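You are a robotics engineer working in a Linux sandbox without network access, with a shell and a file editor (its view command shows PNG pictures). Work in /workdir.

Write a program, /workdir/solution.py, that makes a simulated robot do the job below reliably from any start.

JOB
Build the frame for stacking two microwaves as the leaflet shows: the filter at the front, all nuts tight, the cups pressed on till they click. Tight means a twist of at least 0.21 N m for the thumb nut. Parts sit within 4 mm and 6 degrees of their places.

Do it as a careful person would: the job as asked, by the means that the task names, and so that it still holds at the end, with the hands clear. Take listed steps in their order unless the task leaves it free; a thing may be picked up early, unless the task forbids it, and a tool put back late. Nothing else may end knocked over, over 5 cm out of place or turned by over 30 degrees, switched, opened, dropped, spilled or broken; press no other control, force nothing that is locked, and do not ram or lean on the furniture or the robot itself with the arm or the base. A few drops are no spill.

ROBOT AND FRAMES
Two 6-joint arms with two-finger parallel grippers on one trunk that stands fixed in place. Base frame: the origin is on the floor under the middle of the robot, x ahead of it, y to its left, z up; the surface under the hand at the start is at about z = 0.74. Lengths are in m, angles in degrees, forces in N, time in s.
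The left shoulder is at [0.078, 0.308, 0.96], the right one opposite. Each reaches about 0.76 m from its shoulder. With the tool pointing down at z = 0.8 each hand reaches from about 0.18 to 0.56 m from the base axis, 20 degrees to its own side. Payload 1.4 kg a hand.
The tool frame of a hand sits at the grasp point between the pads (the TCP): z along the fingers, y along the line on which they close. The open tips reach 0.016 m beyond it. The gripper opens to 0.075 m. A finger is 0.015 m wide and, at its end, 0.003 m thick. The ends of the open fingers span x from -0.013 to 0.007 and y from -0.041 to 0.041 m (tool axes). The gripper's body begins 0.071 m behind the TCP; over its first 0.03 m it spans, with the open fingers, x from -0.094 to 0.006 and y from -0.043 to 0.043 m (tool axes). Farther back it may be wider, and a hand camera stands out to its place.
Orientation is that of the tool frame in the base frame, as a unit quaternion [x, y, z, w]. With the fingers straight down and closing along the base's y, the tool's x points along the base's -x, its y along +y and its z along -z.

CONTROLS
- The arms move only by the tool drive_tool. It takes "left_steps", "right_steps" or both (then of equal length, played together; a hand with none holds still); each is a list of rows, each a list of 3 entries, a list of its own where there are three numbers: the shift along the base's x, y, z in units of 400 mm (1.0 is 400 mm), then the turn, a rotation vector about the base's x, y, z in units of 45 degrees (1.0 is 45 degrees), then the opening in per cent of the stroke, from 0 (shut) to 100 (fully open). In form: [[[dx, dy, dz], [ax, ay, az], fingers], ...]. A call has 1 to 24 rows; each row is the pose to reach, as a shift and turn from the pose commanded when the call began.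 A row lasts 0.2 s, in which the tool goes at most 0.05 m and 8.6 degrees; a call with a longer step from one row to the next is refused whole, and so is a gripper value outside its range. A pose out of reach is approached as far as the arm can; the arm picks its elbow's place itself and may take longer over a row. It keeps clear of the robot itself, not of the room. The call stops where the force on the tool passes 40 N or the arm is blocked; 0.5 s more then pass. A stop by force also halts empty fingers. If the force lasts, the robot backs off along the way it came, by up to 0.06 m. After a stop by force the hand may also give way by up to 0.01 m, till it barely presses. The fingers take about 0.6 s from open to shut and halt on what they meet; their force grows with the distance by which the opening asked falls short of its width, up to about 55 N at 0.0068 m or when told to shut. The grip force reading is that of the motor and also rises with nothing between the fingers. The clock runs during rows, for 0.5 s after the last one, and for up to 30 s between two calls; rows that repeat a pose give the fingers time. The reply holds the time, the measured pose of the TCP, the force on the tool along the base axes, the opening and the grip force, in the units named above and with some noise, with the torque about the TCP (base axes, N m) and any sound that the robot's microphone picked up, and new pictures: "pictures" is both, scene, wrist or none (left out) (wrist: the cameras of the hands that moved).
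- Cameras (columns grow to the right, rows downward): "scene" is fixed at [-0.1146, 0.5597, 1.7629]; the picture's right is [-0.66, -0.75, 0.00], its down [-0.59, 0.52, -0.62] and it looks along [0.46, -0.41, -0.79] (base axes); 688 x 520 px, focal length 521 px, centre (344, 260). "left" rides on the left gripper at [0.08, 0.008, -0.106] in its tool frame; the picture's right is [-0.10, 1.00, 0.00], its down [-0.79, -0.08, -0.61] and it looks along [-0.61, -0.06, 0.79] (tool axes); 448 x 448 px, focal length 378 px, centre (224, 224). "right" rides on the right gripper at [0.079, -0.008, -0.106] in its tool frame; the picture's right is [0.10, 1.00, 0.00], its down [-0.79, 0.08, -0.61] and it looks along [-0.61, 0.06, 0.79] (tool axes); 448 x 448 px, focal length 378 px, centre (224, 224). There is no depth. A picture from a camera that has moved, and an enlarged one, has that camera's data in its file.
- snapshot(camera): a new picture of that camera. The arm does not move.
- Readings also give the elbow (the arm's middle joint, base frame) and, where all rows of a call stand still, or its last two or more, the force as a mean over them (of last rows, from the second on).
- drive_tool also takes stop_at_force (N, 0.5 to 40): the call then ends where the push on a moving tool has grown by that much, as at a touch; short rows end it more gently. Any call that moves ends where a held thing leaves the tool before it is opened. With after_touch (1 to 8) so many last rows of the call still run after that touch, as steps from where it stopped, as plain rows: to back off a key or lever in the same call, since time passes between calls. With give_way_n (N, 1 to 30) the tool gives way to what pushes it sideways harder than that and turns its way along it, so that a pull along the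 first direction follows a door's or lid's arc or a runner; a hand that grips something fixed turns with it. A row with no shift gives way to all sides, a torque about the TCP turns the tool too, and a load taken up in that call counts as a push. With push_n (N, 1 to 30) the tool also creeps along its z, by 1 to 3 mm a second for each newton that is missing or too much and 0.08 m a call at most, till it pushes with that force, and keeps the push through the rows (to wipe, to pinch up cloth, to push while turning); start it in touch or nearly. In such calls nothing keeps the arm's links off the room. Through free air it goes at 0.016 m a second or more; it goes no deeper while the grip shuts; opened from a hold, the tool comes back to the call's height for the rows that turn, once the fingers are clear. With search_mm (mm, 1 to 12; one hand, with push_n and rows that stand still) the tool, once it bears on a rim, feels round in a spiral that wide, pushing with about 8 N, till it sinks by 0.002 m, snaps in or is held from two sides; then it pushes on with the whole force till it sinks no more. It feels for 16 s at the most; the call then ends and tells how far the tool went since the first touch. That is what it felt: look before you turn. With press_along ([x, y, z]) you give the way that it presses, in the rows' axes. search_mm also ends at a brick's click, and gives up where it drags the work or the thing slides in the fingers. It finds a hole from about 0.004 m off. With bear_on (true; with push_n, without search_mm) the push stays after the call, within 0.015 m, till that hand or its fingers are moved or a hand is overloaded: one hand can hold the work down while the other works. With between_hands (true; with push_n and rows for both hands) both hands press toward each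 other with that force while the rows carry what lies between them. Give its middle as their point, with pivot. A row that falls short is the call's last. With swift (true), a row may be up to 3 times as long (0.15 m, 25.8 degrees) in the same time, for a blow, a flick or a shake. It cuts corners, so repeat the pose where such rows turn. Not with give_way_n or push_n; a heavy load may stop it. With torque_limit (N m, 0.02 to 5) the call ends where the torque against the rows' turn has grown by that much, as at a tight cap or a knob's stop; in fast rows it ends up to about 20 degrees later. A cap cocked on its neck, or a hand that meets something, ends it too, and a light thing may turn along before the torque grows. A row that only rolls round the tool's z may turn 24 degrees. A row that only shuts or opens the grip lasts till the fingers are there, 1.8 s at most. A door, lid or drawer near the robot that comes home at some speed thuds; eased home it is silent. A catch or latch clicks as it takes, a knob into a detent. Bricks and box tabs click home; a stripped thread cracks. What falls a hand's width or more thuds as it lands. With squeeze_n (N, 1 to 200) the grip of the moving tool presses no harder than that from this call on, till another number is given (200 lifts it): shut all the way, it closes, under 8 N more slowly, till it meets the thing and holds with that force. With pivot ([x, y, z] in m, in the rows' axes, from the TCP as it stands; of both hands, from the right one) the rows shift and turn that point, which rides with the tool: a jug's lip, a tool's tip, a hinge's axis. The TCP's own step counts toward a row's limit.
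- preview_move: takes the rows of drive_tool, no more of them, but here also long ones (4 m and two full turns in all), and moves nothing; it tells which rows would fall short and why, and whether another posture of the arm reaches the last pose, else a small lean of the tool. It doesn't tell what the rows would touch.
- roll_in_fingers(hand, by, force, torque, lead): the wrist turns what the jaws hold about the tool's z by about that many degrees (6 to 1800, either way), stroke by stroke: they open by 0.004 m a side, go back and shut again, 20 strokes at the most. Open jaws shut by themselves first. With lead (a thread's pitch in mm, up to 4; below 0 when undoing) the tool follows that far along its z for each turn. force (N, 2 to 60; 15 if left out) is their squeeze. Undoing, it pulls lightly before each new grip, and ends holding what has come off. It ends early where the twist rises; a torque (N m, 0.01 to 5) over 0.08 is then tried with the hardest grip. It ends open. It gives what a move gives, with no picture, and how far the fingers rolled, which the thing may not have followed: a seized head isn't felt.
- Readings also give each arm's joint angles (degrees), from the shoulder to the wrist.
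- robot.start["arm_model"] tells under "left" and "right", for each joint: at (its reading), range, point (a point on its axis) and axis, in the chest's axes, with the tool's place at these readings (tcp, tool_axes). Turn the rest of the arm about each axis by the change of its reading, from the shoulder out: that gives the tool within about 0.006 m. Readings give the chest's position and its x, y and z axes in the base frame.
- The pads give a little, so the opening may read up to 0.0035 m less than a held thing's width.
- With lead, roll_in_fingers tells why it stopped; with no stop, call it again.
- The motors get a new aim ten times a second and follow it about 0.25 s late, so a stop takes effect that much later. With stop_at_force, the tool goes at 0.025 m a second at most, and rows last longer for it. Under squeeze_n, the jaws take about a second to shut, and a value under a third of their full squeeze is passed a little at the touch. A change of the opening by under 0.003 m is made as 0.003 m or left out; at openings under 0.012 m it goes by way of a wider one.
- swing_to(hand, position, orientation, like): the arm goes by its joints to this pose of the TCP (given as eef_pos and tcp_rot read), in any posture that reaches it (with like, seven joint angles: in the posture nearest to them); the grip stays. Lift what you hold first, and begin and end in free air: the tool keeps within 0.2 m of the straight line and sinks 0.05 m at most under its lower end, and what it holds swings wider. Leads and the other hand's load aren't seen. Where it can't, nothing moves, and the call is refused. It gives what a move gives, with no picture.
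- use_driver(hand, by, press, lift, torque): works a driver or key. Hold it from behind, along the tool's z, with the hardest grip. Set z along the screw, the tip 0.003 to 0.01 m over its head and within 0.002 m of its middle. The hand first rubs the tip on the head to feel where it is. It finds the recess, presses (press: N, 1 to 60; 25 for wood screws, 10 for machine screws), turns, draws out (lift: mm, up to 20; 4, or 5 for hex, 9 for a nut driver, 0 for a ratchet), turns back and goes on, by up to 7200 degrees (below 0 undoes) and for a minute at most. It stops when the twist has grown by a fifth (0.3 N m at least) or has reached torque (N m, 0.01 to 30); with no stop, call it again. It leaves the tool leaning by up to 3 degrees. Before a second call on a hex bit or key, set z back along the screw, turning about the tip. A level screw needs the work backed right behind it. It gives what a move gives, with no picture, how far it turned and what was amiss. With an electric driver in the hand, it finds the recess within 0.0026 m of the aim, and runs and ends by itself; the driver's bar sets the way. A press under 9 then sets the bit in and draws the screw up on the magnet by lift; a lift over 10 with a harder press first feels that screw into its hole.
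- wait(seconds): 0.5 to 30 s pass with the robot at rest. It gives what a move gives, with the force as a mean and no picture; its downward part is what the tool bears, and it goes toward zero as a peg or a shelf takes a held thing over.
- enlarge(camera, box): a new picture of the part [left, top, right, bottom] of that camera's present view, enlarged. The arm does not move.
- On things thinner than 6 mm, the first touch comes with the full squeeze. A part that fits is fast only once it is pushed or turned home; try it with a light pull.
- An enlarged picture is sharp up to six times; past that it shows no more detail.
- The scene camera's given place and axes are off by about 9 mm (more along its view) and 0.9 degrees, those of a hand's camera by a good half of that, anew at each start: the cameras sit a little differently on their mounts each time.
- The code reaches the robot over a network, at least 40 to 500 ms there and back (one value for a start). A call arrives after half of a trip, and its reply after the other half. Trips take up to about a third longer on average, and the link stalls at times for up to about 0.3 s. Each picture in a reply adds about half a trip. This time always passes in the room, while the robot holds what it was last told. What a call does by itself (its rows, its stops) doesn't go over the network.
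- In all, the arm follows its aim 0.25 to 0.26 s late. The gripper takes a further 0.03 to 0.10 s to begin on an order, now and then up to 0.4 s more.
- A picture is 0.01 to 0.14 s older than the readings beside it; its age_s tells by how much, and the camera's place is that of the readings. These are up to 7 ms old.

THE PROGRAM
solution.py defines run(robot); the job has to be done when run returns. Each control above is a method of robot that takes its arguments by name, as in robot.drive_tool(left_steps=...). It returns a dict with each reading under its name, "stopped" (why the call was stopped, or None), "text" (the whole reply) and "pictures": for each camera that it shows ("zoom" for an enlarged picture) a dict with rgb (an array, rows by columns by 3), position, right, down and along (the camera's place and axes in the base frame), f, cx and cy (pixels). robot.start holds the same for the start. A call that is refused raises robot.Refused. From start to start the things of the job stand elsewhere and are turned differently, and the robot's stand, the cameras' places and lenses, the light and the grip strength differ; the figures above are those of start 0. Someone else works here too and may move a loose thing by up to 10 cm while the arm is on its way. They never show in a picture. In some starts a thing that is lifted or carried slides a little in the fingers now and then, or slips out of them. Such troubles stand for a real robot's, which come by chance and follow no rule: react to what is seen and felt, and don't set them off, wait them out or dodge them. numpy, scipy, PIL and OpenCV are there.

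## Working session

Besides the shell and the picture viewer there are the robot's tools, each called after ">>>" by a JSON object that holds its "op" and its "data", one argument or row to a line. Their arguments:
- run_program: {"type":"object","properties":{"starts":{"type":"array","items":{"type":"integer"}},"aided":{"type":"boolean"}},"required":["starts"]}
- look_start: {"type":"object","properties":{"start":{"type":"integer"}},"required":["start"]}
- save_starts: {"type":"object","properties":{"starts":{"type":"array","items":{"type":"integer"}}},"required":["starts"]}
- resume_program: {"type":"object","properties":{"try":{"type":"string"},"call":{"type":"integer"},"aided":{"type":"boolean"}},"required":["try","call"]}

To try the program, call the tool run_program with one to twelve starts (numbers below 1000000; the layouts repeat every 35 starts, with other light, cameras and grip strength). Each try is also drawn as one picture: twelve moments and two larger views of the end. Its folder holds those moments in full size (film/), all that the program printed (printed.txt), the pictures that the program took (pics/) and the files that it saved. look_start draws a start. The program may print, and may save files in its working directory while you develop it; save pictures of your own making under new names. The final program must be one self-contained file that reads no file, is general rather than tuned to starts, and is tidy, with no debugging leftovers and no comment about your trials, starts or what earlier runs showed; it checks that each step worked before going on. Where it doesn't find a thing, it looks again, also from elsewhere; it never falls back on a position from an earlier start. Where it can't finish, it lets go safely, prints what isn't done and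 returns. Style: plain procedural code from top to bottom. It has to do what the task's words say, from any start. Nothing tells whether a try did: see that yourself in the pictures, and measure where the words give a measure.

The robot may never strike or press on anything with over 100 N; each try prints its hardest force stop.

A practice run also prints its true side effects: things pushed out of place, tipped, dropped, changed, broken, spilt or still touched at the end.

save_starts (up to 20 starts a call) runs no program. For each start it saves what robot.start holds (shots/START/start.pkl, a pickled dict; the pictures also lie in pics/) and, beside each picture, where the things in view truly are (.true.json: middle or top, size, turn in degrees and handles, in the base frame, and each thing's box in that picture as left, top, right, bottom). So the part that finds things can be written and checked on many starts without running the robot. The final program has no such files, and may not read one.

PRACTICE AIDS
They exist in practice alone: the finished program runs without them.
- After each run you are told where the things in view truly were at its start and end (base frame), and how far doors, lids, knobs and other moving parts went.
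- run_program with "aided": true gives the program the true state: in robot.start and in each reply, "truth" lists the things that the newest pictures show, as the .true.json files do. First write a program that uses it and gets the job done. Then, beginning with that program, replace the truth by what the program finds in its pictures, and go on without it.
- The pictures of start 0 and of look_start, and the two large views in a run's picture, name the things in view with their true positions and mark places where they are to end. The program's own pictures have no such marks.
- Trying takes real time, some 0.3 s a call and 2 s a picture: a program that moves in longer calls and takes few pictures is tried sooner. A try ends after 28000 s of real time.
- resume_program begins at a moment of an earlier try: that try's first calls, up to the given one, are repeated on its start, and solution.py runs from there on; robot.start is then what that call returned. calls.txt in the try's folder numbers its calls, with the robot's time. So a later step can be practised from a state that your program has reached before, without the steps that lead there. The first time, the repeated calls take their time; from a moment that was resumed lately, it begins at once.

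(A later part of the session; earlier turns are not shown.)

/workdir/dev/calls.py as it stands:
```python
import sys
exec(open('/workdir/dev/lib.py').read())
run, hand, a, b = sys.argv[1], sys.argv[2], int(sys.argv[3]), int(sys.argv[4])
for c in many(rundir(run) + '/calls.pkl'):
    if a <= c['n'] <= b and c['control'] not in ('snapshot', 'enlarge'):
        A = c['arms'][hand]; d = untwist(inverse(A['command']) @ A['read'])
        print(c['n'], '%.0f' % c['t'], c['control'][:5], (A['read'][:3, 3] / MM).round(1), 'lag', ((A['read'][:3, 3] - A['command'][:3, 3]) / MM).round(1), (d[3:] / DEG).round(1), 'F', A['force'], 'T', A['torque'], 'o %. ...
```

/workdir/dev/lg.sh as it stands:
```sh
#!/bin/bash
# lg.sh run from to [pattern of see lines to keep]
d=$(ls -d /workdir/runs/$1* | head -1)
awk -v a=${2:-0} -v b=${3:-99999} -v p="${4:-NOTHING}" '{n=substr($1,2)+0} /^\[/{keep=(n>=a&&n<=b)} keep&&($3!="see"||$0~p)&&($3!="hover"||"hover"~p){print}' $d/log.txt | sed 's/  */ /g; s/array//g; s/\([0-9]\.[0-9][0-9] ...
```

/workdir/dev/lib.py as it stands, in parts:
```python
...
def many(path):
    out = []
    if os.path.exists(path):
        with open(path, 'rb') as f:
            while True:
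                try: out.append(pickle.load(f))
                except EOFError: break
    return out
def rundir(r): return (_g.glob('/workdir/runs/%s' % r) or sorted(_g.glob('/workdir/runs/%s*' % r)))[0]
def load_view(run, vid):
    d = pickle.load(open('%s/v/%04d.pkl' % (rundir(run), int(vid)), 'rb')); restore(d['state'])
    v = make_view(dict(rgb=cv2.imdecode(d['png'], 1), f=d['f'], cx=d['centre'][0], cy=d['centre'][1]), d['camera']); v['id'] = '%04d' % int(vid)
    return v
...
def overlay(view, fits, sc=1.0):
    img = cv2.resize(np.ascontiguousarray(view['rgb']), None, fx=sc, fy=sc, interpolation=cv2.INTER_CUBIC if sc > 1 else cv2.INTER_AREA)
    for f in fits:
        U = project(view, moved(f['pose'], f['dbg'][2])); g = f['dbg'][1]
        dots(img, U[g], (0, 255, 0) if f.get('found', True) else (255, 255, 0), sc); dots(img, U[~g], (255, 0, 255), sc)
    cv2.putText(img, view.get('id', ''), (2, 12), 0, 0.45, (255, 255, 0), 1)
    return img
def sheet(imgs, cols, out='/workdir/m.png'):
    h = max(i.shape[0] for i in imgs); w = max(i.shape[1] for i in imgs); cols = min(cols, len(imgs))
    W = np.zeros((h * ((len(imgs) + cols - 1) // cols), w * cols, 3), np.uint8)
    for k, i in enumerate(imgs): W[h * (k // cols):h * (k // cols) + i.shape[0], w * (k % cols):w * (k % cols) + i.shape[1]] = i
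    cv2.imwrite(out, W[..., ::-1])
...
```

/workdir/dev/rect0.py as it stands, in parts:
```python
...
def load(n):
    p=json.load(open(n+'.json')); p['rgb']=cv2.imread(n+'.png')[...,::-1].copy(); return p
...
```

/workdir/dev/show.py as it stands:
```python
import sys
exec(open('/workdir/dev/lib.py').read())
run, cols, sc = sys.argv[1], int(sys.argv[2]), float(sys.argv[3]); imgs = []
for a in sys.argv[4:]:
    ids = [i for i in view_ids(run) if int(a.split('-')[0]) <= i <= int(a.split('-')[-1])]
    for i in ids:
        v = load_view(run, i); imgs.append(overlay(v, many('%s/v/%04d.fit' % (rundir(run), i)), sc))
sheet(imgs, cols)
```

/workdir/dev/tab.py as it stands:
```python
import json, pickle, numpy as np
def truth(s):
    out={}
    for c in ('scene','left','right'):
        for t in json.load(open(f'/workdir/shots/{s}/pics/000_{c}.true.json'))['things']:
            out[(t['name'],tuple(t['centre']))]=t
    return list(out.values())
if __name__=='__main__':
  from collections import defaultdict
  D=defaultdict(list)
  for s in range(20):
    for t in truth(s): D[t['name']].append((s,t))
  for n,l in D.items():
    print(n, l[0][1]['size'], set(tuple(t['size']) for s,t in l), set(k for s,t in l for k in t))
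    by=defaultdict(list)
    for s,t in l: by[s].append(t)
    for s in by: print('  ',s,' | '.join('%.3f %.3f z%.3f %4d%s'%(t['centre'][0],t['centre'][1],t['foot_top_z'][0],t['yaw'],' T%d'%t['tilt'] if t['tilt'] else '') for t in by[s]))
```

View /workdir/m.png

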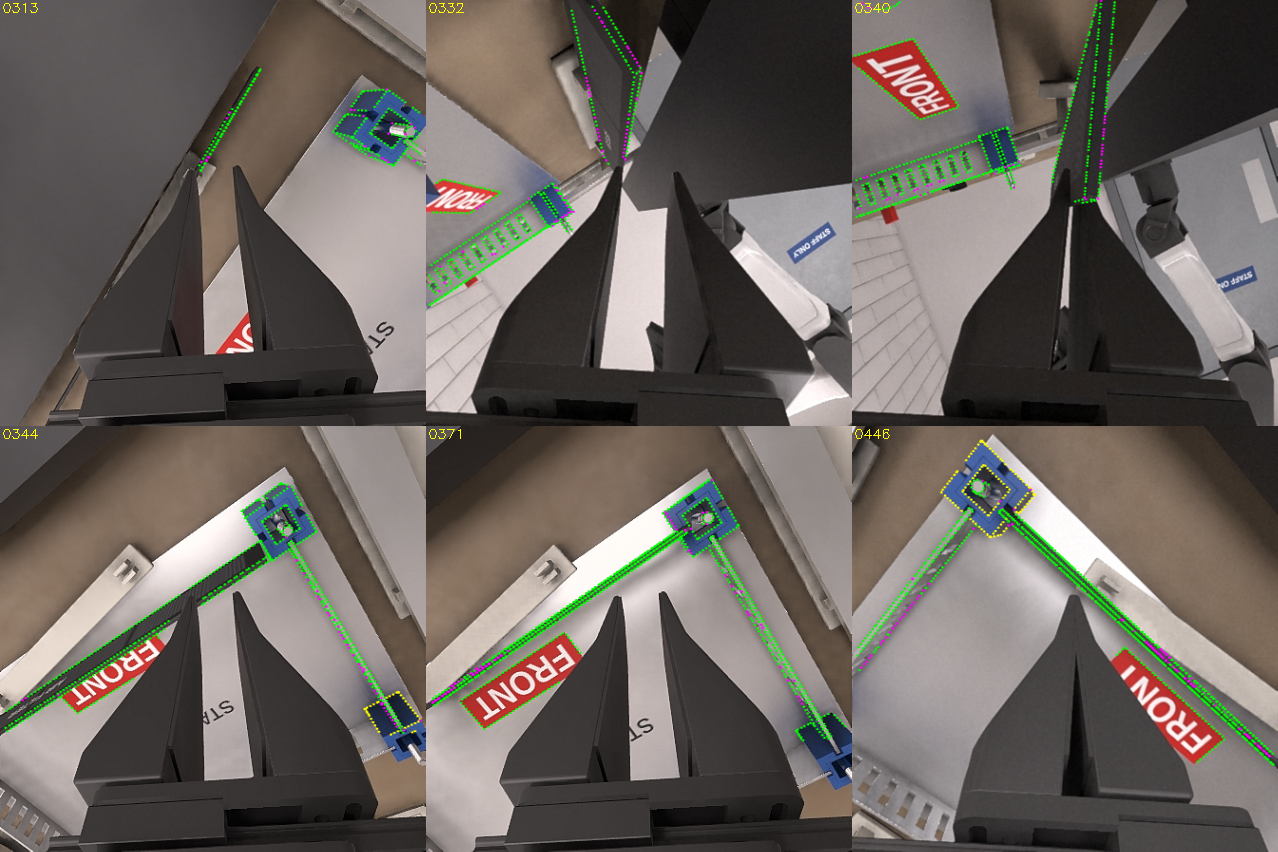

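```bash
cd /workdir; ls shots | head -30 | tr '\n' ' '; grep -ho "air filter middle \[[^]]*\]\|stacking plate middle \[[^]]*\]" -r runs/*/printed.txt 2>/dev/null | head -3; python3 - <<'EOF'
import json,glob
for s in range(20):
    T={}
    for f in glob.glob('/workdir/shots/%d/pics/*.true.json'%s)+glob.glob('/workdir/shots/%d/*.true.json'%s):
        d=json.load(open(f)); d=d['things'] if isinstance(d,dict) else d
        for t in d: T[t['name']]=t
    print(s,[(k[:8],T[k].get('middle')[:2],T[k].get('turn', T[k].get('turned'))) for k in ('stacking plate','air filter','long vent panel') if k in T])
EOF
bash dev/lg.sh 046_start37 74 150 'pillar' | cut -c1-135 | grep  "SEATED\|SETBACK\|closed\| at \|grasp pillar"; bash dev/lg.sh 046_start44 230 280 | cut -c1-135 | grep -v "other arm\|FOLLOW" | head -30
```

```text
0 1 10 11 12 13 14 15 16 17 18 19 2 3 4 5 6 7 8 9 [74 137s] grasp pillar 3 8 1.5 ('left', 'steep 22', 40, 'lean 0', ([-0., 0., 13.]), ([-33., 15., 140., 21., 113., 78.]))
[77 147s] grasp pillar 3 8 1.0 ('left', 'steep 22', 40, 'lean 0', ([-0., 0., 13.]), ([-33., 15., 140., 22., 113., 78.]))
[82 156s] closed pillar 3 39.6 of 40.0 28.7 (0.17 1.25 0.93 | -0.05 0.26 -0.12)
[88 168s] at [[-1.0, 1.0, 20.3]] [0.2 0.3 0.4]
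[90 173s] at [[1.1, 0.9, 5.9]] [0.6 0.3 4.1]
[91 174s] at [[1.2, 0.6, 5.8]] [ 0.5 -0.5 4.4]
[92 180s] at [[-0.1, 1.7, 6.5]] [ 6.4 -1.2 2.1]
[93 185s] at [[-3.4, 1.9, -1.1]] [ 5.4 -2. -0.3]
[94 187s] at [[-3.6, 2.2, -2.3]] [ 3.4 -1.9 -1. ]
[98 192s] SEATED? pillar 3 True [[-2.9, 2.1, -3.7]] 0.65
[98 192s] SETBACK a pillar does not sit in its place
[98 192s] grasp pillar 3 8 1.0 ('left', 'steep 22', 40, 'lean 0', ([-0., -0., 21.]), ([ 9., 58., 65., 36., 94., 8.]))
[100 196s] grasp pillar 3 8 1.0 ('left', 'steep 22', 40, 'lean 0', ([-0., 0., 21.]), ([10., 58., 65., 36., 94., 9.]))
[105 206s] closed pillar 3 39.6 of 40.0 27.9 (-3.53 0.09 -0.27 | -0.22 -0.65 0.48)
[111 215s] at [[-0.7, 1.1, 19.4]] [-1.6 0.3 0.8]
[114 222s] at [[0.0, 0.5, 5.7]] [-0.7 0. 3.8]
[115 224s] at [[0.5, 0.8, 5.7]] [ 1.6 -0.2 5. ]
[116 229s] at [[-3.7, 1.6, -2.6]] [ 4.1 -0.9 -1.4]
[117 231s] at [[-3.5, 1.8, -3.0]] [ 5.3 -1.4 -1.3]
[121 236s] SEATED? pillar 3 True [[-2.8, 1.5, -3.5]] 0.59
[121 236s] SETBACK a pillar does not sit in its place
[121 236s] grasp pillar 3 8 1.0 ('left', 'steep 22', 40, 'lean 0', ([-0., 0., 21.]), ([ 9., 58., 65., 36., 93., 8.]))
[123 239s] grasp pillar 3 8 1.0 ('left', 'steep 22', 40, 'lean 0', ([-0., -0., 21.]), ([10., 58., 66., 35., 94., 9.]))
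[129 252s] closed pillar 3 39.6 of 40.0 27.4 (-2.69 0.89 0.40 | -0.04 -0.04 -0.32)
[135 261s] at [[-1.2, -2.0, 18.9]] [0.1 0.4 0.6]
[140 272s] at [[0.3, -1.1, 6.0]] [-0.9 1.2 1. ]
[141 274s] at [[0.3, -1.3, 5.8]] [ 0.3 -0.1 3.9]
[142 280s] at [[-3.7, 0.6, -1.7]] [ 6.3 -1.3 -1.5]
[143 281s] at [[-3.7, 0.7, -2.2]] [ 1. -0.4 -0.8]
[147 286s] SEATED? pillar 3 True [[-3.5, 1.0, -3.5]] 0.67
[147 286s] SETBACK a pillar does not sit in its place
[147 286s] grasp pillar 3 8 1.0 ('left', 'steep 22', 40, 'lean 0', ([-0., -0., 21.]), ([10., 58., 66., 36., 94., 8.]))
[149 290s] grasp pillar 3 8 1.0 ('left', 'steep 22', 40, 'lean 0', ([-0., 0., 21.]), ([ 9., 58., 66., 35., 93., 8.]))
[233 490s] at [[0.1, -0.7, 61.7], [-0.3, -1.2, 42.4]] [ 2.5 -0.1 -2.7]
[241 506s] at [[1.0, 6.3, 23.0], [2.8, 5.5, 49.9]] [-3. -0.5 2.6]
[243 511s] at [[2.4, 5.0, 1.9], [3.5, 2.3, 49.7]] [-2.6 1.7 5.6]
[245 518s] at [[-1.7, 1.5, 4.2], [-17.4, -0.1, 38.3]] [-6.8 -0.5 8. ]
[247 525s] at [[0.6, 2.4, 22.6], [-9.6, 2.0, 38.7]] [-2.6 0.3 9.7]
[252 536s] SEATED? long vent 1 False [[-0.0, 0.0, 0.0], [-0.0, -0.0, 0.0]] 2.95e-06
[263 558s] SEATED? long vent 1 False [[-0.0, 0.0, 0.0], [-0.0, -0.0, 0.0]] 2.95e-06
[273 575s] SEATED? long vent 1 False [[-0.0, 0.0, 0.0], [-0.0, -0.0, 0.0]] 2.95e-06
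[273 575s] SETBACK a long vent does not sit in its placeTraceback (most recent call last):
  File "<stdin>", line 7, in <module>
TypeError: 'NoneType' object is not subscriptable
```

```bash
cd /workdir; bash dev/lg.sh 046_start37 83 100 '.' | cut -c1-135 | grep -v hover; bash dev/lg.sh 046_start44 208 252 'long vent' | cut -c1-135 | grep -v "other arm\|FOLLOW" | head -40;  python3 dev/tru.py 046_start44 215 265 'long vent' | cut -c1-100 
```

```text
[83 159s] lifted [-2.78 -1.40 -4.31] [-0.71 -0.83 -0.47] [-0.6 -0.1 -1.6]
[84 159s] see 0084 left pillar 3 OK sup 1.00 n 246 sur 0.5 (0.13 0.36 -0.36 | 0.14 -0.45 -1.17) rank 0
[86 164s] FOLLOW left 0.69 0.88 n 43 sur 2.5 (2.59 0.23 1.78 | -0.40 -0.04 0.45)
[86 164s] see 0086 left plate OK sup 0.90 n 41 sur 1.4 (1.06 0.03 0.71 | -0.16 -0.03 0.17) 
[86 164s] see 0086 left pillar 3 OK sup 0.99 n 244 sur 1.0 (-0.20 -0.00 -1.99 | -0.27 0.63 0.60) rank 1
[88 168s] FOLLOW left 0.50 0.95 n 19 sur 2.1 (-3.95 0.36 -3.28 | 0.09 0.74 -0.02)
[88 168s] FOLLOW plate 0.50 0.82 n 22 sur 2.2 (-4.99 0.08 -1.85 | 0.00 0.26 0.40)
[88 168s] FOLLOW plate 0.50 0.76 n 25 sur 0.7 (-4.03 5.77 -0.46 | -0.00 0.09 0.92)
[88 168s] see 0088 left plate BAD sup 0.52 n 23 sur 0.6 (-0.12 -0.21 0.07 | -0.01 -0.02 -0.03) 
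[88 168s] see 0088 left pillar 3 OK sup 0.99 n 235 sur 0.3 (-0.07 -0.00 -0.08 | -0.06 -0.06 0.05) rank 0
[88 168s] at [[-1.0, 1.0, 20.3]] [0.2 0.3 0.4]
[90 173s] at [[1.1, 0.9, 5.9]] [0.6 0.3 4.1]
[91 174s] at [[1.2, 0.6, 5.8]] [ 0.5 -0.5 4.4]
[92 180s] at [[-0.1, 1.7, 6.5]] [ 6.4 -1.2 2.1]
[93 185s] at [[-3.4, 1.9, -1.1]] [ 5.4 -2. -0.3]
[94 187s] at [[-3.6, 2.2, -2.3]] [ 3.4 -1.9 -1. ]
[98 192s] see 0098 left plate BAD sup 0.50 n 42 sur 0.8 (0.44 0.16 0.39 | 0.01 -0.07 0.00) 
[98 192s] see 0098 left pillar 3 OK sup 1.00 n 202 sur 0.6 (-0.54 0.20 -1.35 | -0.03 0.33 -0.12) 
[98 192s] see 0098 left pillar 3 OK sup 1.00 n 207 sur 0.2 (-0.11 0.00 -0.12 | 0.00 0.01 0.03) rank 0
[98 192s] SEATED? pillar 3 True [[-2.9, 2.1, -3.7]] 0.65
[98 192s] SETBACK a pillar does not sit in its place
[98 192s] grasp pillar 3 8 1.0 ('left', 'steep 22', 40, 'lean 0', ([-0., -0., 21.]), ([ 9., 58., 65., 36., 94., 8.]))
[100 196s] FOLLOW left 0.70 0.63 n 62 sur 2.3 (-2.75 -0.83 -1.00 | -0.27 0.65 0.17)
[100 196s] FOLLOW plate 0.70 0.68 n 63 sur 2.1 (-4.20 -0.68 -0.59 | -0.10 0.13 0.39)
[100 196s] FOLLOW plate 0.70 0.64 n 64 sur 0.5 (-4.89 -2.20 0.13 | -0.03 0.01 0.73)
[100 196s] see 0100 left plate BAD sup 0.70 n 63 sur 1.2 (-0.56 -0.21 -0.42 | -0.05 0.10 0.00) 
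[100 196s] see 0100 left pillar 3 BAD sup 0.37 n 281 sur 2.1 (4.74 -1.41 2.55 | 2.86 -0.50 -13.88) new ['0.79', '0.65'] share 0.78 seen
[100 196s] see 0100 left pillar 3 OK sup 0.99 n 202 sur 1.7 (5.17 -0.89 -5.50 | -0.63 6.30 -0.33) new ['1.01', '0.93'] share 1.00 seen 
[100 196s] grasp pillar 3 8 1.0 ('left', 'steep 22', 40, 'lean 0', ([-0., 0., 21.]), ([10., 58., 65., 36., 94., 9.]))
[208 440s] see 0208 left long vent 1 OK sup 0.89 n 537 sur 2.7 (-0.31 0.76 0.58 | -0.16 0.29 -0.27) 
[208 440s] grasp long vent 1 22 11.7 ('left', 'steep 62', 3, 'lean 21', ([12., 0., 26.]), ([ 23., 75., 47., 7., 48., -53.]))
[210 445s] see 0210 left long vent 1 OK sup 0.97 n 134 sur 2.6 (-0.01 3.08 -0.84 | 6.42 1.09 0.13) rank 1
[210 445s] grasp long vent 1 22 12.8 ('left', 'steep 63', 3, 'lean 24', ([12., 0., 26.]), ([ 22., 77., 44., 10., 46., -50.]))
[216 457s] closed long vent 1 2.8 of 3.0 58.1 (-0.66 -4.08 -1.07 | 0.93 -0.07 -1.40)
[216 457s] draw out 1 [-0.28 -0.01 0. ]
[218 461s] lifted [ -4.65 4.88 -30.97] [-27.59 -3.75 5.10] [-1.1 0.2 -2.9]
[219 462s] see 0219 left long vent 1 OK sup 0.94 n 189 sur 0.0 (-1.56 -0.16 2.78 | -0.01 -1.81 1.78) rank 0
[221 466s] see 0221 left long vent 1 OK sup 0.94 n 198 sur 0.0 (-1.31 0.20 0.22 | 0.41 -2.67 1.17) rank 0
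[223 470s] see 0223 right long vent 1 OK sup 0.93 n 415 sur 3.1 (-3.22 1.57 -0.65 | 0.71 -1.88 0.84) rank 0
[225 475s] see 0225 right long vent 1 OK sup 0.89 n 305 sur 3.1 (0.75 0.90 -0.16 | 0.06 -0.14 0.08) rank 0
[227 478s] see 0227 left long vent 1 OK sup 0.91 n 199 sur 0.0 (0.67 0.22 0.73 | -0.11 -0.15 0.03) rank 0
[228 480s] see 0228 right long vent 1 OK sup 0.93 n 285 sur 1.7 (-0.10 0.06 -0.06 | 0.11 -0.07 -0.11) rank 0
[228 480s] at [[1.2, -0.8, 74.9], [3.4, -1.3, 55.7]] [ 5. -0.4 -2.6]
[233 490s] see 0233 right long vent 1 OK sup 0.96 n 267 sur 2.0 (-0.60 0.11 0.51 | 0.03 0.13 -0.04) rank 0
[233 490s] at [[0.1, -0.7, 61.7], [-0.3, -1.2, 42.4]] [ 2.5 -0.1 -2.7]
[235 494s] see 0235 right long vent 1 OK sup 0.91 n 421 sur 2.7 (0.00 -0.17 -0.67 | 0.01 0.19 0.17) rank 0
[241 506s] see 0241 right long vent 1 OK sup 0.93 n 400 sur 1.8 (1.96 -0.37 0.77 | -0.50 -6.15 0.05) rank 2
[241 506s] at [[1.0, 6.3, 23.0], [2.8, 5.5, 49.9]] [-3. -0.5 2.6]
[243 511s] see 0243 right long vent 1 OK sup 0.93 n 386 sur 2.3 (3.47 -0.19 -0.53 | 0.32 -7.43 -0.21) rank 2
[243 511s] at [[2.4, 5.0, 1.9], [3.5, 2.3, 49.7]] [-2.6 1.7 5.6]
[245 518s] see 0245 right long vent 1 OK sup 0.92 n 390 sur 4.0 (1.19 -0.09 -2.43 | -0.05 -4.37 -0.87) rank 1
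[245 518s] at [[-1.7, 1.5, 4.2], [-17.4, -0.1, 38.3]] [-6.8 -0.5 8. ]
[247 525s] see 0247 right long vent 1 OK sup 0.94 n 403 sur 4.1 (0.63 1.12 -0.09 | -0.14 -1.08 0.55) rank 1
[247 525s] at [[0.6, 2.4, 22.6], [-9.6, 2.0, 38.7]] [-2.6 0.3 9.7]
[252 536s] see 0252 right long vent 1 BAD sup 0.30 n 417 sur 2.0 (-1.28 -0.44 -0.11 | -0.93 0.06 0.17) 
[252 536s] see 0252 right long vent 1 BAD sup 0.46 n 430 sur 3.2 (0.03 -0.78 20.15 | 3.24 -1.15 -2.99) rank 1
[252 536s] SEATED? long vent 1 False [[-0.0, 0.0, 0.0], [-0.0, -0.0, 0.0]] 2.95e-06
219 l long vent 1 est [193.5 -44.2 111.1] yaw 99 tilt 13 true [193.7 -46.9 112. ] -79.0 12
221 l long vent 1 est [130.8   0.7 100.5] yaw 90 tilt 0 true [128.3  -2.3 101. ] -89.0 2
223 r long vent 1 est [130.9   1.  100.4] yaw 90 tilt 0 true [128.3  -2.3 101. ] -89.0 2
225 r long vent 1 est [129.8  -2.   99.5] yaw 91 tilt 2 true [128.3  -2.3 101. ] -89.0 2
227 l long vent 1 est [132.6   0.3  92.2] yaw 90 tilt 3 true [132.2  -0.1  93. ] -90.0 3
228 r long vent 1 est [132.2   0.1  92.3] yaw 90 tilt 3 true [132.2  -0.1  93. ] -90.0 3
233 r long vent 1 est [130.2   0.7  78.6] yaw 90 tilt 2 true [130.1   0.8  79. ] -90.0 3
235 r long vent 1 est [130.    0.1  79.1] yaw 90 tilt 3 true [130.2  -0.2  79. ] -90.0 3
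241 r long vent 1 est [131.1   2.5  62.7] yaw 90 tilt 3 true [131.    3.9  64. ] -90.0 4
243 r long vent 1 est [132.7  -2.4  53.2] yaw 90 tilt 1 true [132.1   0.9  53. ] -90.0 7
245 r long vent 1 est [120.6  -1.3  50.5] yaw 93 tilt 1 true [131.2  -1.1  49. ] -90.0 5
247 r long vent 1 est [127.1   0.7  57.3] yaw 91 tilt 6 true [136.1   1.1  58. ] -90.0 6
```

```bash
cd /workdir; python3 - <<'EOF'
exec(open('/workdir/dev/lib.py').read())
I=[]
for run,vid in [('046_start37',86),('046_start37',88),('046_start37',98),('046_start44',235),('046_start44',241),('046_start44',245)]:
    v=load_view(run,vid); I.append(overlay(v,many('%s/v/%04d.fit'%(rundir(run),vid)),0.95))
sheet(I,3)
EOF
```

```text
(no output)
```

View /workdir/m.png

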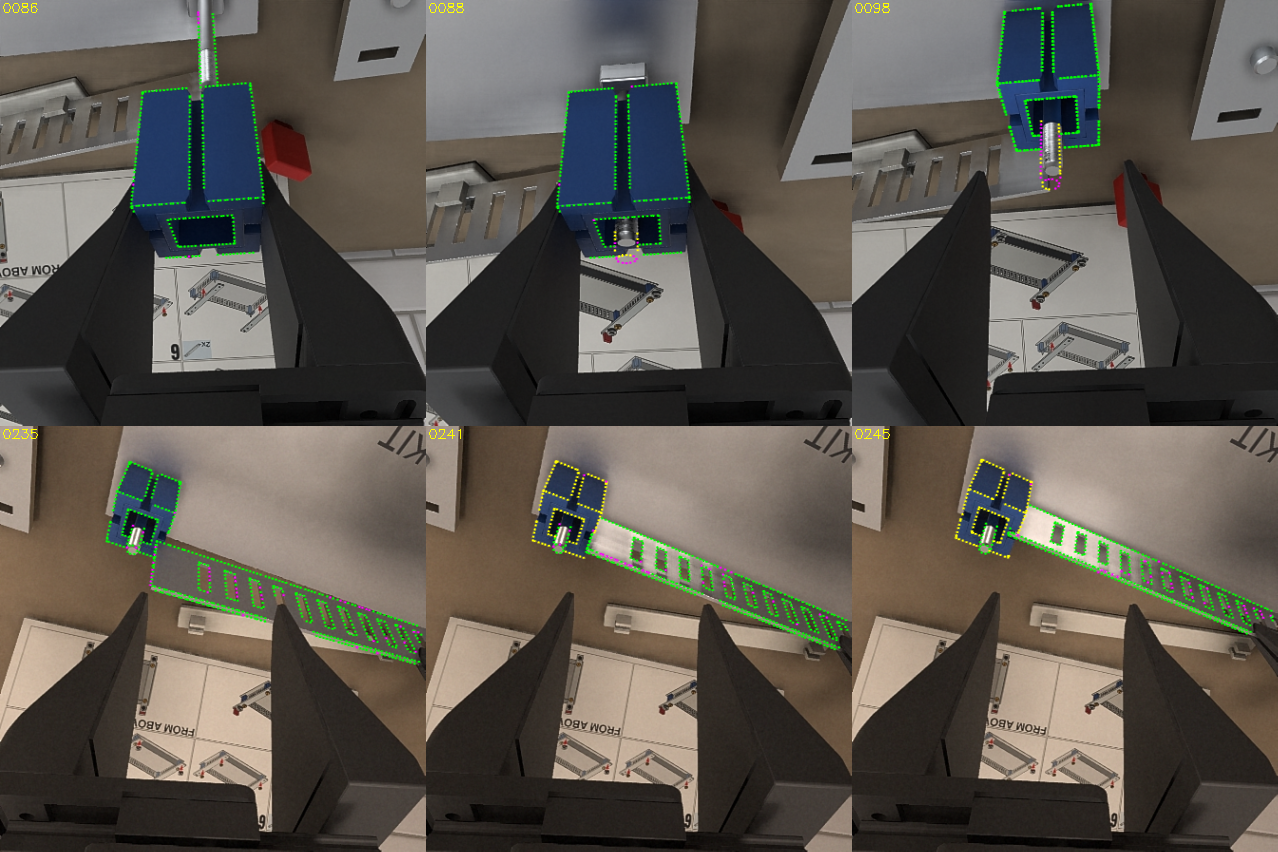

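```bash
cd /workdir; bash dev/lg.sh 046_start37 850 1070 'nut' | cut -c1-125 | grep -v "FOLLOW" | grep -v "see.* OK" | awk '!/stroke [0-9]/ || (NR%3==0)' | head -70; grep -h twists runs/046_start36/log.txt | cut -c1-150
```

```text
[851 1572s] see 0851 left nut 4 BAD sup 0.00 n 111 sur 0.0 (0.00 0.00 0.00 | 0.00 0.00 0.00) 
[851 1572s] see 0851 left nut 4 BAD sup 0.10 n 110 sur 1.8 (-0.36 0.47 -3.82 | -0.12 -0.49 0.21) rank 0
[854 1581s] stroke 20 -2.0 [5.2 0.1 1.8] 29.2 8.9 0.1 [ 1.1 -2. -0.3]
[870 1603s] twists 0.02 [ 0. -0.05 0.02 0.02 0.03 0.01 0.02 0.02 0.03 -0.01 0.01 -0.01 0.01 0.03 0.04] 0.0 0.2
[891 1637s] twists 0.02 [ 0. 0.02 0.04 0. 0. 0.04 0. -0.03 0.06 0. 0.02 0.02 0.01 0.02 0.04] 0.0 23.8
[896 1650s] REPLY drive_tool stopped in row 9 (left hand): the held thing left the tool; the commanded pose is now the measur
[896 1650s] SETBACK the hand is stopped at a nut
[898 1653s] strokes 30 135.0
[902 1661s] see 0902 left nut 4 BAD sup 0.27 n 105 sur 0.6 (0.04 -0.02 0.06 | -0.08 -0.09 -0.04) 
[905 1671s] REPLY drive_tool stopped in row 9 (left hand): the held thing left the tool; the commanded pose is now the measur
[905 1671s] SETBACK the hand is stopped at a nut
[908 1675s] strokes 30 135.0
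[917 1701s] stroke 1 -0.2 [ 1.5 -0.1 2.9] 7.2 46.7 0.1 [ 2.2 -1.6 4. ]
[926 1714s] twists 0.07 [0. 0.08 0.18 0.2 0.18 0.14 0.2 0.58] 29.2 40.2
[930 1720s] SEATED? nut 4 True [[-0.2, -0.2, 0.5]] 3.12
[931 1722s] CHECKPOINT 12 nut real 2333
[931 1722s] grasp nut 3 24 0.5 ('left', 'steep 1', 29, 'lean 0', ([ 0., 0., 14.]), ([-41., 51., 81., 48., 90., 26.]))
[933 1726s] grasp nut 3 24 0.5 ('left', 'steep 1', 28, 'lean 0', ([ 0., -0., 14.]), ([-42., 53., 79., 50., 90., 27.]))
[937 1734s] closed nut 3 29.2 of 27.6 16.5 (1.13 0.54 2.78 | -0.02 0.24 0.20)
[938 1736s] lifted [-4.40 -1.28 -8.24] [-1.47 -2.72 -4.65 ] [ 0.9 -0.6 -1.3]
[943 1743s] at [[-1.4, 0.9, 21.8]] [-0.1 -0.9 0.5]
[946 1750s] at [[-0.4, 1.0, 6.0]] [-0.2 0.2 0.4]
[947 1752s] at [[-1.0, 1.4, 0.2]] [-0.9 0. 3.5]
[951 1757s] SEATED? nut 3 True [[-0.7, 0.1, 2.2]] 7.43
[951 1757s] strokes 15 165.0
[959 1779s] stroke 2 6.2 [-0.5 0.5 -0.6] 29.2 15.4 0.0 [-2. -0.4 -1. ]
[965 1797s] see 0965 left nut 3 BAD sup 0.24 n 107 sur 2.0 (0.10 0.18 -0.19 | 0.30 -0.23 -0.34) 
[970 1815s] stroke 7 3.4 [-0.2 -0.6 -0.6] 29.2 15.8 0.09 [-1.9 -1.2 0. ]
[976 1833s] see 0976 left nut 3 BAD sup 0.34 n 108 sur 2.9 (0.28 0.19 0.32 | -0.14 -0.11 0.30) 
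[981 1851s] stroke 12 0.5 [-0.6 -0.3 -0.1] 28.8 12.7 0.06 [-3.3 -0.5 0.5]
[991 1870s] twists 0.02 [0. 0.15 0.1 0.24 0.28 0.32 0.36] 28.40 33.8
[995 1876s] SEATED? nut 3 True [[-0.3, 0.1, 0.9]] 6.86
[996 1878s] CHECKPOINT 13 nut real 2558
[996 1878s] grasp nut 1 24 1.2 ('right', 'steep 23', 29, 'lean 0', ([ 1., -0., 15.]), ([-37., 32., 117., 9., 91., -1.]))
[999 1884s] see 0999 right nut 5 BAD sup 1.00 n 19 sur 1.8 (-0.99 2.51 4.01 | 11.57 -2.39 -3.31) new ['0.80', '0.79', '0.73']
[999 1884s] grasp nut 1 24 1.1 ('right', 'steep 22', 29, 'lean 0', ([ 1., 0., 15.]), ([-37., 33., 116., 11., 91., 1.]))
[1003 1893s] closed nut 1 29.2 of 28.6 16.9 (-1.48 0.36 2.11 | 0.17 -0.35 -0.24)
[1004 1895s] lifted [-3.65 3.38 -9.17] [ 2.42 1.61 -4.36] [ 0.2 -0.2 -2. ]
[1009 1902s] at [[-1.5, -0.6, 20.3]] [1.2 0. 1.4]
[1013 1912s] at [[0.7, 0.1, 11.4]] [1. 0.4 2.5]
[1014 1917s] at [[-2.0, 0.9, 0.9]] [6. 0.3 0.2]
[1015 1919s] at [[-2.0, 1.1, 0.6]] [4. 0.1 1.7]
[1019 1924s] SEATED? nut 1 True [[-0.5, -0.3, 1.4]] 0.46
[1019 1924s] strokes 45 150.0
[1031 1960s] stroke 2 6.4 [3.9 0.5 3.7] 29.2 15.5 0.06 [-1.7 -0.4 0.6]
[1037 1978s] see 1037 right nut 1 BAD sup 0.55 n 97 sur 0.9 (0.05 0.01 0.01 | 0.13 0.22 -0.05) 
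[1042 1997s] stroke 7 3.8 [ 0.4 -0.5 -3. ] 28.8 16.3 0.07 [-4.7 -3.7 0. ]
[1050 2020s] see 1050 right nut 1 BAD sup 0.52 n 93 sur 1.1 (-0.07 0.08 0.07 | -0.11 -0.19 -0.14) 
[1054 2034s] REPLY drive_tool stopped in row 6 (right hand): the force on the tool passed its limit at 40 N (the readings are
[1054 2034s] SETBACK the hand is stopped at a nut
[1054 2034s] strokes 45 150.0
[1059 2047s] stroke 0 1.5 [0.4 0.4 3.1] 28.8 16.4 0.09 [-3.8 -3.3 -0.4]
[1066 2068s] REPLY drive_tool stopped in row 6 (right hand): the force on the tool passed its limit at 40 N (the readings are
[1066 2068s] SETBACK the hand is stopped at a nut
[1066 2068s] FAILED Traceback (most recent call last):
 File "solution.py", line 2344, in install
 fasten(robot, hand, name, place)
 ~~~~~~^^^^^^^^^^^^^^^^^^^^^^^^^^
 File "solution.py", line 2250, in tighten
 stroke(robot, hand, centre + trim - (0, 0, advance * (height > 0)), tilt, stop, start, NUT_OPENING)
 ~~~~~~^^^^^^^^^^^^^^^^^^^^^^^^^^^^^^^^^^^^^^^^^^^^^^^^^^^^^^^^^^^^^^^^^^^^^^^^^^^^^^^^^^^^^^^^^^^^^
 File "solution.py", line 2208, in stroke
 raise Setback('the hand is stopped at a nut')
<run_path>.Setback: the hand is stopped at a nut

During handling of the above exception, another exception occurred:

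Traceback (most recent call last):
 File "solution.py", line 2403, in run
 install(robot, kind, place)
[557 1310s] twists 0.02 [0.   0.24 0.31 0.27 0.2  0.16 0.22 0.37 0.36] 28.299999999999997 32.8
[628 1506s] twists 0.05 [0.   0.2  0.23 0.14 0.08 0.26 0.34 0.42] 28.299999999999997 32.3
[703 1721s] twists 0.04 [0.   0.08 0.08 0.13 0.08 0.02 0.09 0.15 0.17 0.14 0.56] 28.6 33.9
[766 1901s] twists 0.04 [0.   0.22 0.36 0.4 ] 28.799999999999997 37.6
```

```bash
cd /workdir; grep "CHECKPOINT 11" runs/046_start37/log.txt; bash dev/lg.sh 046_start37 690 856 'nut' | cut -c1-125 | grep -v "FOLLOW" | grep -v "see.*nut [^4]" | tail -52; python3 dev/calls.py 046_start37 right 1046 1056 | cut -c1-170
```

```text
[677 1201s] CHECKPOINT 11 nut real 1433
[690 1230s] see 0690 left nut 4 OK sup 0.94 n 81 sur 0.3 (-0.07 0.07 0.06 | 0.03 0.11 0.15) rank 0
[690 1230s] at [[-1.4, 0.1, 23.5]] [-0.2 -0.7 0.9]
[695 1242s] at [[-0.1, 0.4, 9.4]] [0.7 0.1 0.5]
[696 1243s] at [[-0.3, 0.1, 7.3]] [-0.3 0.4 -0.2]
[697 1245s] at [[-0.1, -0.3, 0.6]] [-0.5 -0.6 2.9]
[701 1250s] see 0701 left nut 4 OK sup 0.92 n 96 sur 1.0 (0.19 0.47 -0.07 | 0.04 -0.15 -2.88) 
[701 1250s] see 0701 left nut 4 OK sup 0.95 n 96 sur 0.4 (-0.03 0.04 0.05 | 0.08 0.07 -0.71) rank 0
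[701 1250s] SEATED? nut 4 True [[-0.2, 0.1, 0.5]] 3.56
[701 1250s] strokes 30 135.0
[704 1256s] see 0704 left nut 4 OK sup 0.90 n 105 sur 2.5 (0.12 -0.12 0.33 | -0.07 0.10 -0.06) 
[704 1256s] see 0704 left nut 4 OK sup 0.90 n 105 sur 0.3 (-0.01 -0.07 0.10 | -0.10 0.22 0.16) rank 0
[707 1264s] stroke 0 7.4 [-3.2 -0.1 7.2] 29.2 14.9 0.02 [ 3.8 0. -1.4]
[710 1274s] stroke 1 6.9 [-3.8 1.1 -2.5] 29.5 10.9 0.06 [ 4. -0.4 0. ]
[714 1285s] stroke 2 6.4 [-4.2 3.7 -9.8] 29.2 14.1 0.08 [-1.1 -0.7 0.4]
[718 1296s] stroke 3 5.9 [-5.2 1.6 -9.3] 28.8 12.7 0.01 [3.7 0. 0. ]
[722 1307s] stroke 4 5.5 [-1.4 -0.6 -9.1] 29.5 12.8 0.0 [ 9.2 -1.1 0. ]
[724 1311s] see 0724 left nut 4 BAD sup 0.00 n 110 sur 0.0 (-0.00 -0.00 -0.01 | -0.00 0.00 0.00) 
[724 1311s] see 0724 left nut 4 BAD sup 0.12 n 88 sur 4.1 (-0.25 -0.09 -12.21 | -0.09 -0.42 -0.05) rank 0
[727 1321s] stroke 5 5.0 [ 1.9 -1. -6.5] 28.8 11.5 0.04 [-0.3 -0.7 0. ]
[731 1332s] stroke 6 4.5 [-0.3 -0.5 -5.5] 29.5 12.8 0.0 [ 8.3 -0.4 -0.3]
[735 1343s] stroke 7 4.1 [ 0.8 -1. -4.9] 28.8 7.7 0.02 [ 0.7 -0.3 -0.2]
[737 1351s] stroke 8 3.6 [-0.8 0.5 -2.1] 0.0 39.9 0.03 [5.3 0.8 7. ]
[739 1359s] stroke 9 3.1 [1.7 2. 1.4] 0.0 4.9 -0.01 [-0.8 0.6 5.5]
[741 1362s] see 0741 left nut 4 BAD sup 0.02 n 111 sur 0.1 (-0.01 0.02 -0.02 | 0.00 0.01 0.00) 
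[741 1362s] see 0741 left nut 4 BAD sup 0.12 n 98 sur 2.4 (-0.17 -0.10 -6.89 | -0.46 -0.70 0.20) rank 0
[744 1373s] stroke 10 2.7 [ 2.9 -0.6 -8.1] 28.8 10.2 -0.03 [6. 0.6 2.1]
[748 1384s] stroke 11 2.2 [-2.1 0.6 -4.8] 28.8 10.9 -0.02 [ 6.1 -0.6 2.4]
[752 1395s] stroke 12 1.7 [-2.1 0.5 -5.6] 29.5 12.9 0.01 [ 1.6 -0.4 0.6]
[756 1406s] stroke 13 1.3 [-0.8 -0.3 -5.3] 28.4 15.6 0.0 [4.7 0.1 1.9]
[760 1418s] stroke 14 0.8 [ -4.3 2.2 -12. ] 29.2 15.8 -0.07 [6.7 0.3 4. ]
[762 1422s] see 0762 left nut 4 BAD sup 0.05 n 111 sur 0.6 (-0.10 0.04 -0.24 | 0.02 0.02 -0.00) 
[762 1422s] see 0762 left nut 4 BAD sup 0.24 n 112 sur 4.1 (-0.19 0.39 9.74 | 0.47 2.55 0.04) rank 0
[765 1431s] stroke 15 0.3 [ 2.7 0.1 -7.2] 28.8 14.0 0.02 [5. 0. 1.]
[769 1443s] stroke 16 -0.1 [-3.4 1.6 -8.4] 29.5 10.5 -0.05 [5.3 0.1 1.6]
[785 1464s] twists 0.01 [ 0. 0. 0.02 -0.01 0.06 0. 0.02 0.03 0.05 -0.01 0.08 0.01 -0.03 0.03 0.03] 0.0 45.9
[790 1477s] stroke 17 -0.6 [-10.7 5. -11.2] 28.8 9.3 0.05 [ 0.7 0. -0.5]
[806 1498s] twists 0.01 [ 0. -0.04 -0.02 0. 0.02 0.01 0.03 0.01 0.02 0.03 0.04 0.05 0.01 0.04 0.01] 0.0 0.0
[811 1510s] stroke 18 -1.1 [-0.6 -7.5 -6.2] 29.2 14.8 0.11 [ 3.9 -0.3 0.7]
[827 1532s] twists 0.01 [ 0. -0.01 0.03 0.04 0.05 -0.03 0.03 0.03 0. 0.02 0.02 0.04 0.04 0. 0.02] 0.0 0.1
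[832 1545s] stroke 19 -1.6 [-1.3 -3.9 -7.4] 28.8 8.2 0.05 [10.7 -0.6 1. ]
[848 1567s] twists 0.01 [ 0. 0.02 -0.02 0.01 0.02 0.02 0.02 0.02 -0. 0.04 0.02 0.01 -0.02 0.02 -0. ] 0.0 0.1
[851 1572s] see 0851 left nut 4 BAD sup 0.00 n 111 sur 0.0 (0.00 0.00 0.00 | 0.00 0.00 0.00) 
[851 1572s] see 0851 left nut 4 BAD sup 0.10 n 110 sur 1.8 (-0.36 0.47 -3.82 | -0.12 -0.49 0.21) rank 0
[854 1581s] stroke 20 -2.0 [5.2 0.1 1.8] 29.2 8.9 0.1 [ 1.1 -2. -0.3]
1046 2008 drive [ 577.9 -230.5  821.2] lag [ 0.6 16.5  1.2] [107.3  -0.2 104.4] F [-4.5 -2.7  0.3] T [0.01, 0.06, 0.05] o 28.8 15.9
1047 2011 drive [ 580.1 -246.6  825. ] lag [  2.9 -17.6   6.6] [-107.5   -0.3 -104.7] F [2.5 0.3 0.6] T [0.0, 0.02, 0.03] o 49.7 0.0
1048 2016 drive [ 577.9 -230.6  819.2] lag [ 2.  16.8  0.2] [107.8  -0.  104.4] F [3.  1.1 2.1] T [0.03, 0.1, 0.07] o 28.8 11.8
1049 2019 drive [ 579.6 -247.   823.5] lag [  2.3 -17.4   5.6] [-107.3   -0.5 -105. ] F [ 0.  -0.2  1.6] T [-0.02, 0.01, 0.0] o 49.7 0.1
1050 2020 drive [ 579.5 -247.   823.5] lag [4.  0.3 6.2] [ 0.6  0.5 -0.7] F [0.9 0.1 0.8] T [-0.04, 0.03, 0.01] o 49.7 0.0
1051 2024 drive [ 577.7 -230.3  818.5] lag [ 2.2 17.   1.2] [107.2   0.4 104.9] F [ 0.8 -1.1  0.1] T [0.1, 0.09, 0.05] o 28.8 12.1
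1052 2027 drive [ 580.  -245.7  821.3] lag [  2.5 -15.8   3.4] [-107.4   -0.1 -104.8] F [ 3.3 -0.9  1.5] T [-0.08, 0.06, -0.01] o 49.7 0.1
1053 2031 drive [ 578.1 -231.2  818.7] lag [ 2.6 16.2  2.3] [107.3  -0.4 104.6] F [6.6 2.5 2. ] T [0.09, 0.11, 0.01] o 28.8 13.0
1054 2034 drive [ 568.4 -233.2  813.5] lag [-8.9 -3.5 -3.5] [-43.9   1.2 -42.6] F [ 0.4 -0.9 -1.2] T [0.02, -0.02, 0.01] o 49.7 0.0
1055 2034 swing [ 568.5 -233.4  813.5] lag [ 0.1 -0.2  0. ] [0. 0. 0.] F [ 0.2 -1.   0.9] T [-0.02, -0.01, 0.0] o 49.7 0.0
1056 2038 drive [ 579.8 -247.6  852.5] lag [ 11.4 -14.4  39. ] [-62.6  -0.1 -62.7] F [-8.9  1.2 -0.1] T [-0.05, 0.01, -0.01] o 49.7 0.0
```

```bash
cd /workdir; python3 dev/calls.py 046_start37 left 703 742 | cut -c1-170 | sed 's/drive//; s/  */ /g' | awk '{print}' | cut -c1-130 | head -42; python3 dev/show.py 046_start37 3 0.95 704 724 741 902 965 1050
```

```text
703 1255 [575.4 215.2 838.1] lag [ -4. -0.5 -13.3] [0.5 0.3 0. ] F [-6.1 2.6 -1.3] T [0.01, 0.02, -0.02] o 50.0 0.0
704 1256 [575.5 215.1 838.2] lag [-3.4 1.5 2.2] [-0.4 0.6 0.5] F [-6.4 2.2 -1.2] T [-0.01, 0.02, 0.01] o 50.0 0.0
705 1258 [583.4 213.4 838.4] lag [ 4.5 -0.2 2.4] [ 0.9 -0.1 -0.8] F [-1.3 -0.4 1.9] T [-0.05, 0.02, -0.03] o 50.0 0.1
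706 1261 [578.6 214.8 827.5] lag [-3.1 1.1 -2. ] [-0.5 0.4 0.5] F [-2.1 1. 1. ] T [-0.01, 0.03, 0.01] o 50.0 0.1
707 1264 [563.9 232.3 806.8] lag [-13.8 17. -15.8] [ 67.9 6.7 116.7] F [ 3.8 0. -1.4] T [0.08, 0.07, 0.02] o 29.2 14.9
708 1267 [575.4 216.5 828.1] lag [ -2.9 -13.1 4. ] [ -69. -0.5 -116.6] F [ 6.2 -1.1 1.5] T [-0.04, 0.06, -0.05] o 50.0 0.1
709 1270 [579.6 215. 828.1] lag [ 1.5 -0.7 0.7] [ 0.3 0.1 -0.1] F [ 0.9 -0.3 0.2] T [-0.05, 0.03, -0.03] o 50.0 0.0
710 1274 [570.1 231.4 815.8] lag [-10.3 16.4 -12.5] [ 68.1 5.8 116.4] F [ 4. -0.4 0. ] T [0.12, -0.04, 0.06] o 29.5 10.9
711 1276 [575.3 218.9 820.5] lag [ -2.7 -11. -2.9] [ -69.5 0.3 -116.2] F [ 8.5 -3.1 -0.4] T [-0.03, 0.03, -0.03] o 50.4 0.3
712 1279 [582.7 213.5 837.4] lag [ 2.7 -1.6 9.4] [ 1.2 -0.3 -0.8] F [0.4 0.3 0. ] T [0.05, 0.0, -0.02] o 50.4 0.1
713 1281 [580.1 214.6 831.5] lag [-3.2 2.6 -4.9] [-0.5 0.1 0.4] F [ 0.9 -1. 0.6] T [0.04, 0.01, 0.04] o 50.4 0.0
714 1285 [565.5 231.3 816.8] lag [-14.6 17.5 -12.6] [ 67.5 7.1 115.9] F [-1.1 -0.7 0.4] T [0.09, 0.13, 0.08] o 29.2 14.1
715 1287 [576. 216.4 821.1] lag [ -2. -13.5 -1.8] [ -69.2 1.3 -116.2] F [ 8.7 -2.2 0.1] T [0.0, 0.09, 0.01] o 50.0 0.3
716 1290 [587.7 212.5 844.2] lag [ 4.6 -0.8 12.4] [ 2.5 -0.5 -1.6] F [1.2 0.1 0.2] T [-0.03, 0.0, 0.0] o 50.0 0.0
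717 1292 [581.6 213.9 833.6] lag [-5.4 1.8 -6.2] [-1.1 0.7 0.8] F [-0.6 0.2 1.1] T [-0.02, 0.04, 0.03] o 50.0 0.0
718 1296 [564.7 230.6 814.5] lag [-15.1 15.9 -11.6] [ 68.3 6.8 116.1] F [3.7 0. 0. ] T [0.06, 0.06, 0.01] o 28.8 12.7
719 1298 [579. 214.5 820.6] lag [ 1. -15.4 -1.8] [ -68.9 1. -116.3] F [ 6. -1.3 0.3] T [0.05, 0.1, -0.03] o 49.7 0.1
720 1301 [586.2 213.1 846.2] lag [ 1.5 0.3 13.9] [ 2.1 -0.6 -1.1] F [0.2 0.7 1.2] T [0.0, 0.02, -0.03] o 49.7 0.2
721 1303 [579.9 214.4 830.6] lag [-5.4 1. -9.6] [-0.9 0.6 0.8] F [-1.9 1.5 0.8] T [-0.02, 0.05, -0.04] o 49.7 0.1
722 1307 [569.8 230.8 813.9] lag [ -9.7 15.3 -10.5] [ 68.4 5.1 116.2] F [ 9.2 -1.1 0. ] T [0.07, 0.11, 0.0] o 29.5 12.8
723 1310 [579.6 214.8 827. ] lag [ 1.6 -15.1 5.1] [ -69.1 0.4 -116.2] F [-0.2 1.3 0. ] T [-0.02, 0.05, -0.03] o 49.7 0.0
724 1311 [581.8 214.2 822.5] lag [-3.4 1.2 -9.3] [-1.2 0.7 0.7] F [ 6.9 -1.2 1. ] T [-0.05, 0.07, -0.01] o 49.7 0.0
725 1315 [581.7 214.4 840.3] lag [-3.5 1.4 8.5] [ 1.4 -0.6 -0.7] F [-2.8 0.8 -1. ] T [-0.01, 0.02, -0.01] o 49.7 0.0
726 1317 [581.1 215.5 832.4] lag [-1.8 1.4 -5.1] [-0.6 0.2 0.3] F [-2.2 0. 1.2] T [0.03, 0.03, -0.01] o 49.7 0.1
727 1321 [566.2 231.8 814.2] lag [-14.2 16.6 -12.4] [ 67.7 6.6 116.1] F [-0.3 -0.7 0. ] T [0.07, 0.14, 0.04] o 28.8 11.5
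728 1323 [580.5 214.5 823.2] lag [ 2.4 -16.7 1.7] [ -68.9 0. -116. ] F [ 6.6 -1. 0.7] T [-0.03, 0.02, -0.01] o 49.7 0.1
729 1326 [583.9 214.2 837.1] lag [-0.8 0.9 5.7] [ 1.2 -0.2 -1. ] F [ 1.2 -1.3 1.2] T [0.01, 0.02, -0.02] o 49.7 0.0
730 1328 [581.8 214.3 832.4] lag [-2.7 0.4 -3.8] [-0.3 0.3 0.4] F [-0.7 0.2 1.4] T [-0.04, 0.01, -0.01] o 49.7 0.0
731 1332 [569.2 230.6 815.2] lag [-11.4 15.1 -12.7] [ 68.3 5.5 116.1] F [ 8.3 -0.4 -0.3] T [0.06, 0.14, 0.0] o 29.5 12.8
732 1334 [581.2 214.1 823.2] lag [ 3.2 -16.4 2.2] [ -69.1 -0.1 -116.4] F [ 6.3 -2.1 -0.1] T [-0.01, 0.05, -0.03] o 49.7 0.1
733 1337 [583.8 213.4 840. ] lag [-1.1 -0.1 9. ] [ 1.2 -0. -0.6] F [0. 0.7 0.3] T [0.01, 0.05, -0.02] o 49.7 0.0
734 1339 [581.2 214.7 828.1] lag [-2.9 0.5 -5. ] [-0.2 0.4 0. ] F [-7.5 1.8 0.7] T [0.0, -0.04, 0.01] o 49.7 0.1
735 1343 [566.7 231.2 812. ] lag [-13.7 15.2 -9.9] [ 68.4 5.6 116.2] F [ 0.7 -0.3 -0.2] T [0.08, 0.04, 0.02] o 28.8 7.7
736 1346 [580. 215.4 825.7] lag [ 2. -15.1 5.2] [ -69.1 -0.1 -116.2] F [ 5.1 -1.6 0. ] T [-0.06, 0.07, -0.02] o 50.0 0.0
737 1351 [578.5 228.2 836. ] lag [-6.2 14.4 5.5] [ 69.7 1. 115.4] F [5.3 0.8 7. ] T [0.03, 0.07, 0.03] o 0.0 39.9
738 1354 [581.6 217.1 828.5] lag [ 3.7 -12.8 8.5] [ -69.2 0.1 -116.3] F [ 1. 0.1 -0.2] T [-0.02, 0.04, 0.01] o 50.4 0.0
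739 1359 [576.8 223.1 835.8] lag [-8.1 9.4 5.8] [ 71.3 0.8 115.2] F [-0.8 0.6 5.5] T [-0.03, -0.03, -0.01] o 0.0 4.9
740 1362 [580. 215.1 820.4] lag [ 2.1 -14.8 0.8] [ -68.8 0.6 -116.3] F [ 7.7 -3.2 -0.9] T [0.0, 0.03, -0.01] o 50.0 0.1
741 1362 [583.1 214.5 818.5] lag [ -1.4 1.7 -10.6] [-0.8 0.8 0.6] F [ 8. -2.1 0.5] T [-0.04, 0.09, 0.0] o 50.0 0.1
742 1367 [582.2 214.4 839. ] lag [-2.3 1.6 9.9] [ 1.1 -0.6 -0.7] F [ 4.6 -0.4 0.2] T [0.04, 0.06, -0.01] o 50.0 0.0
```

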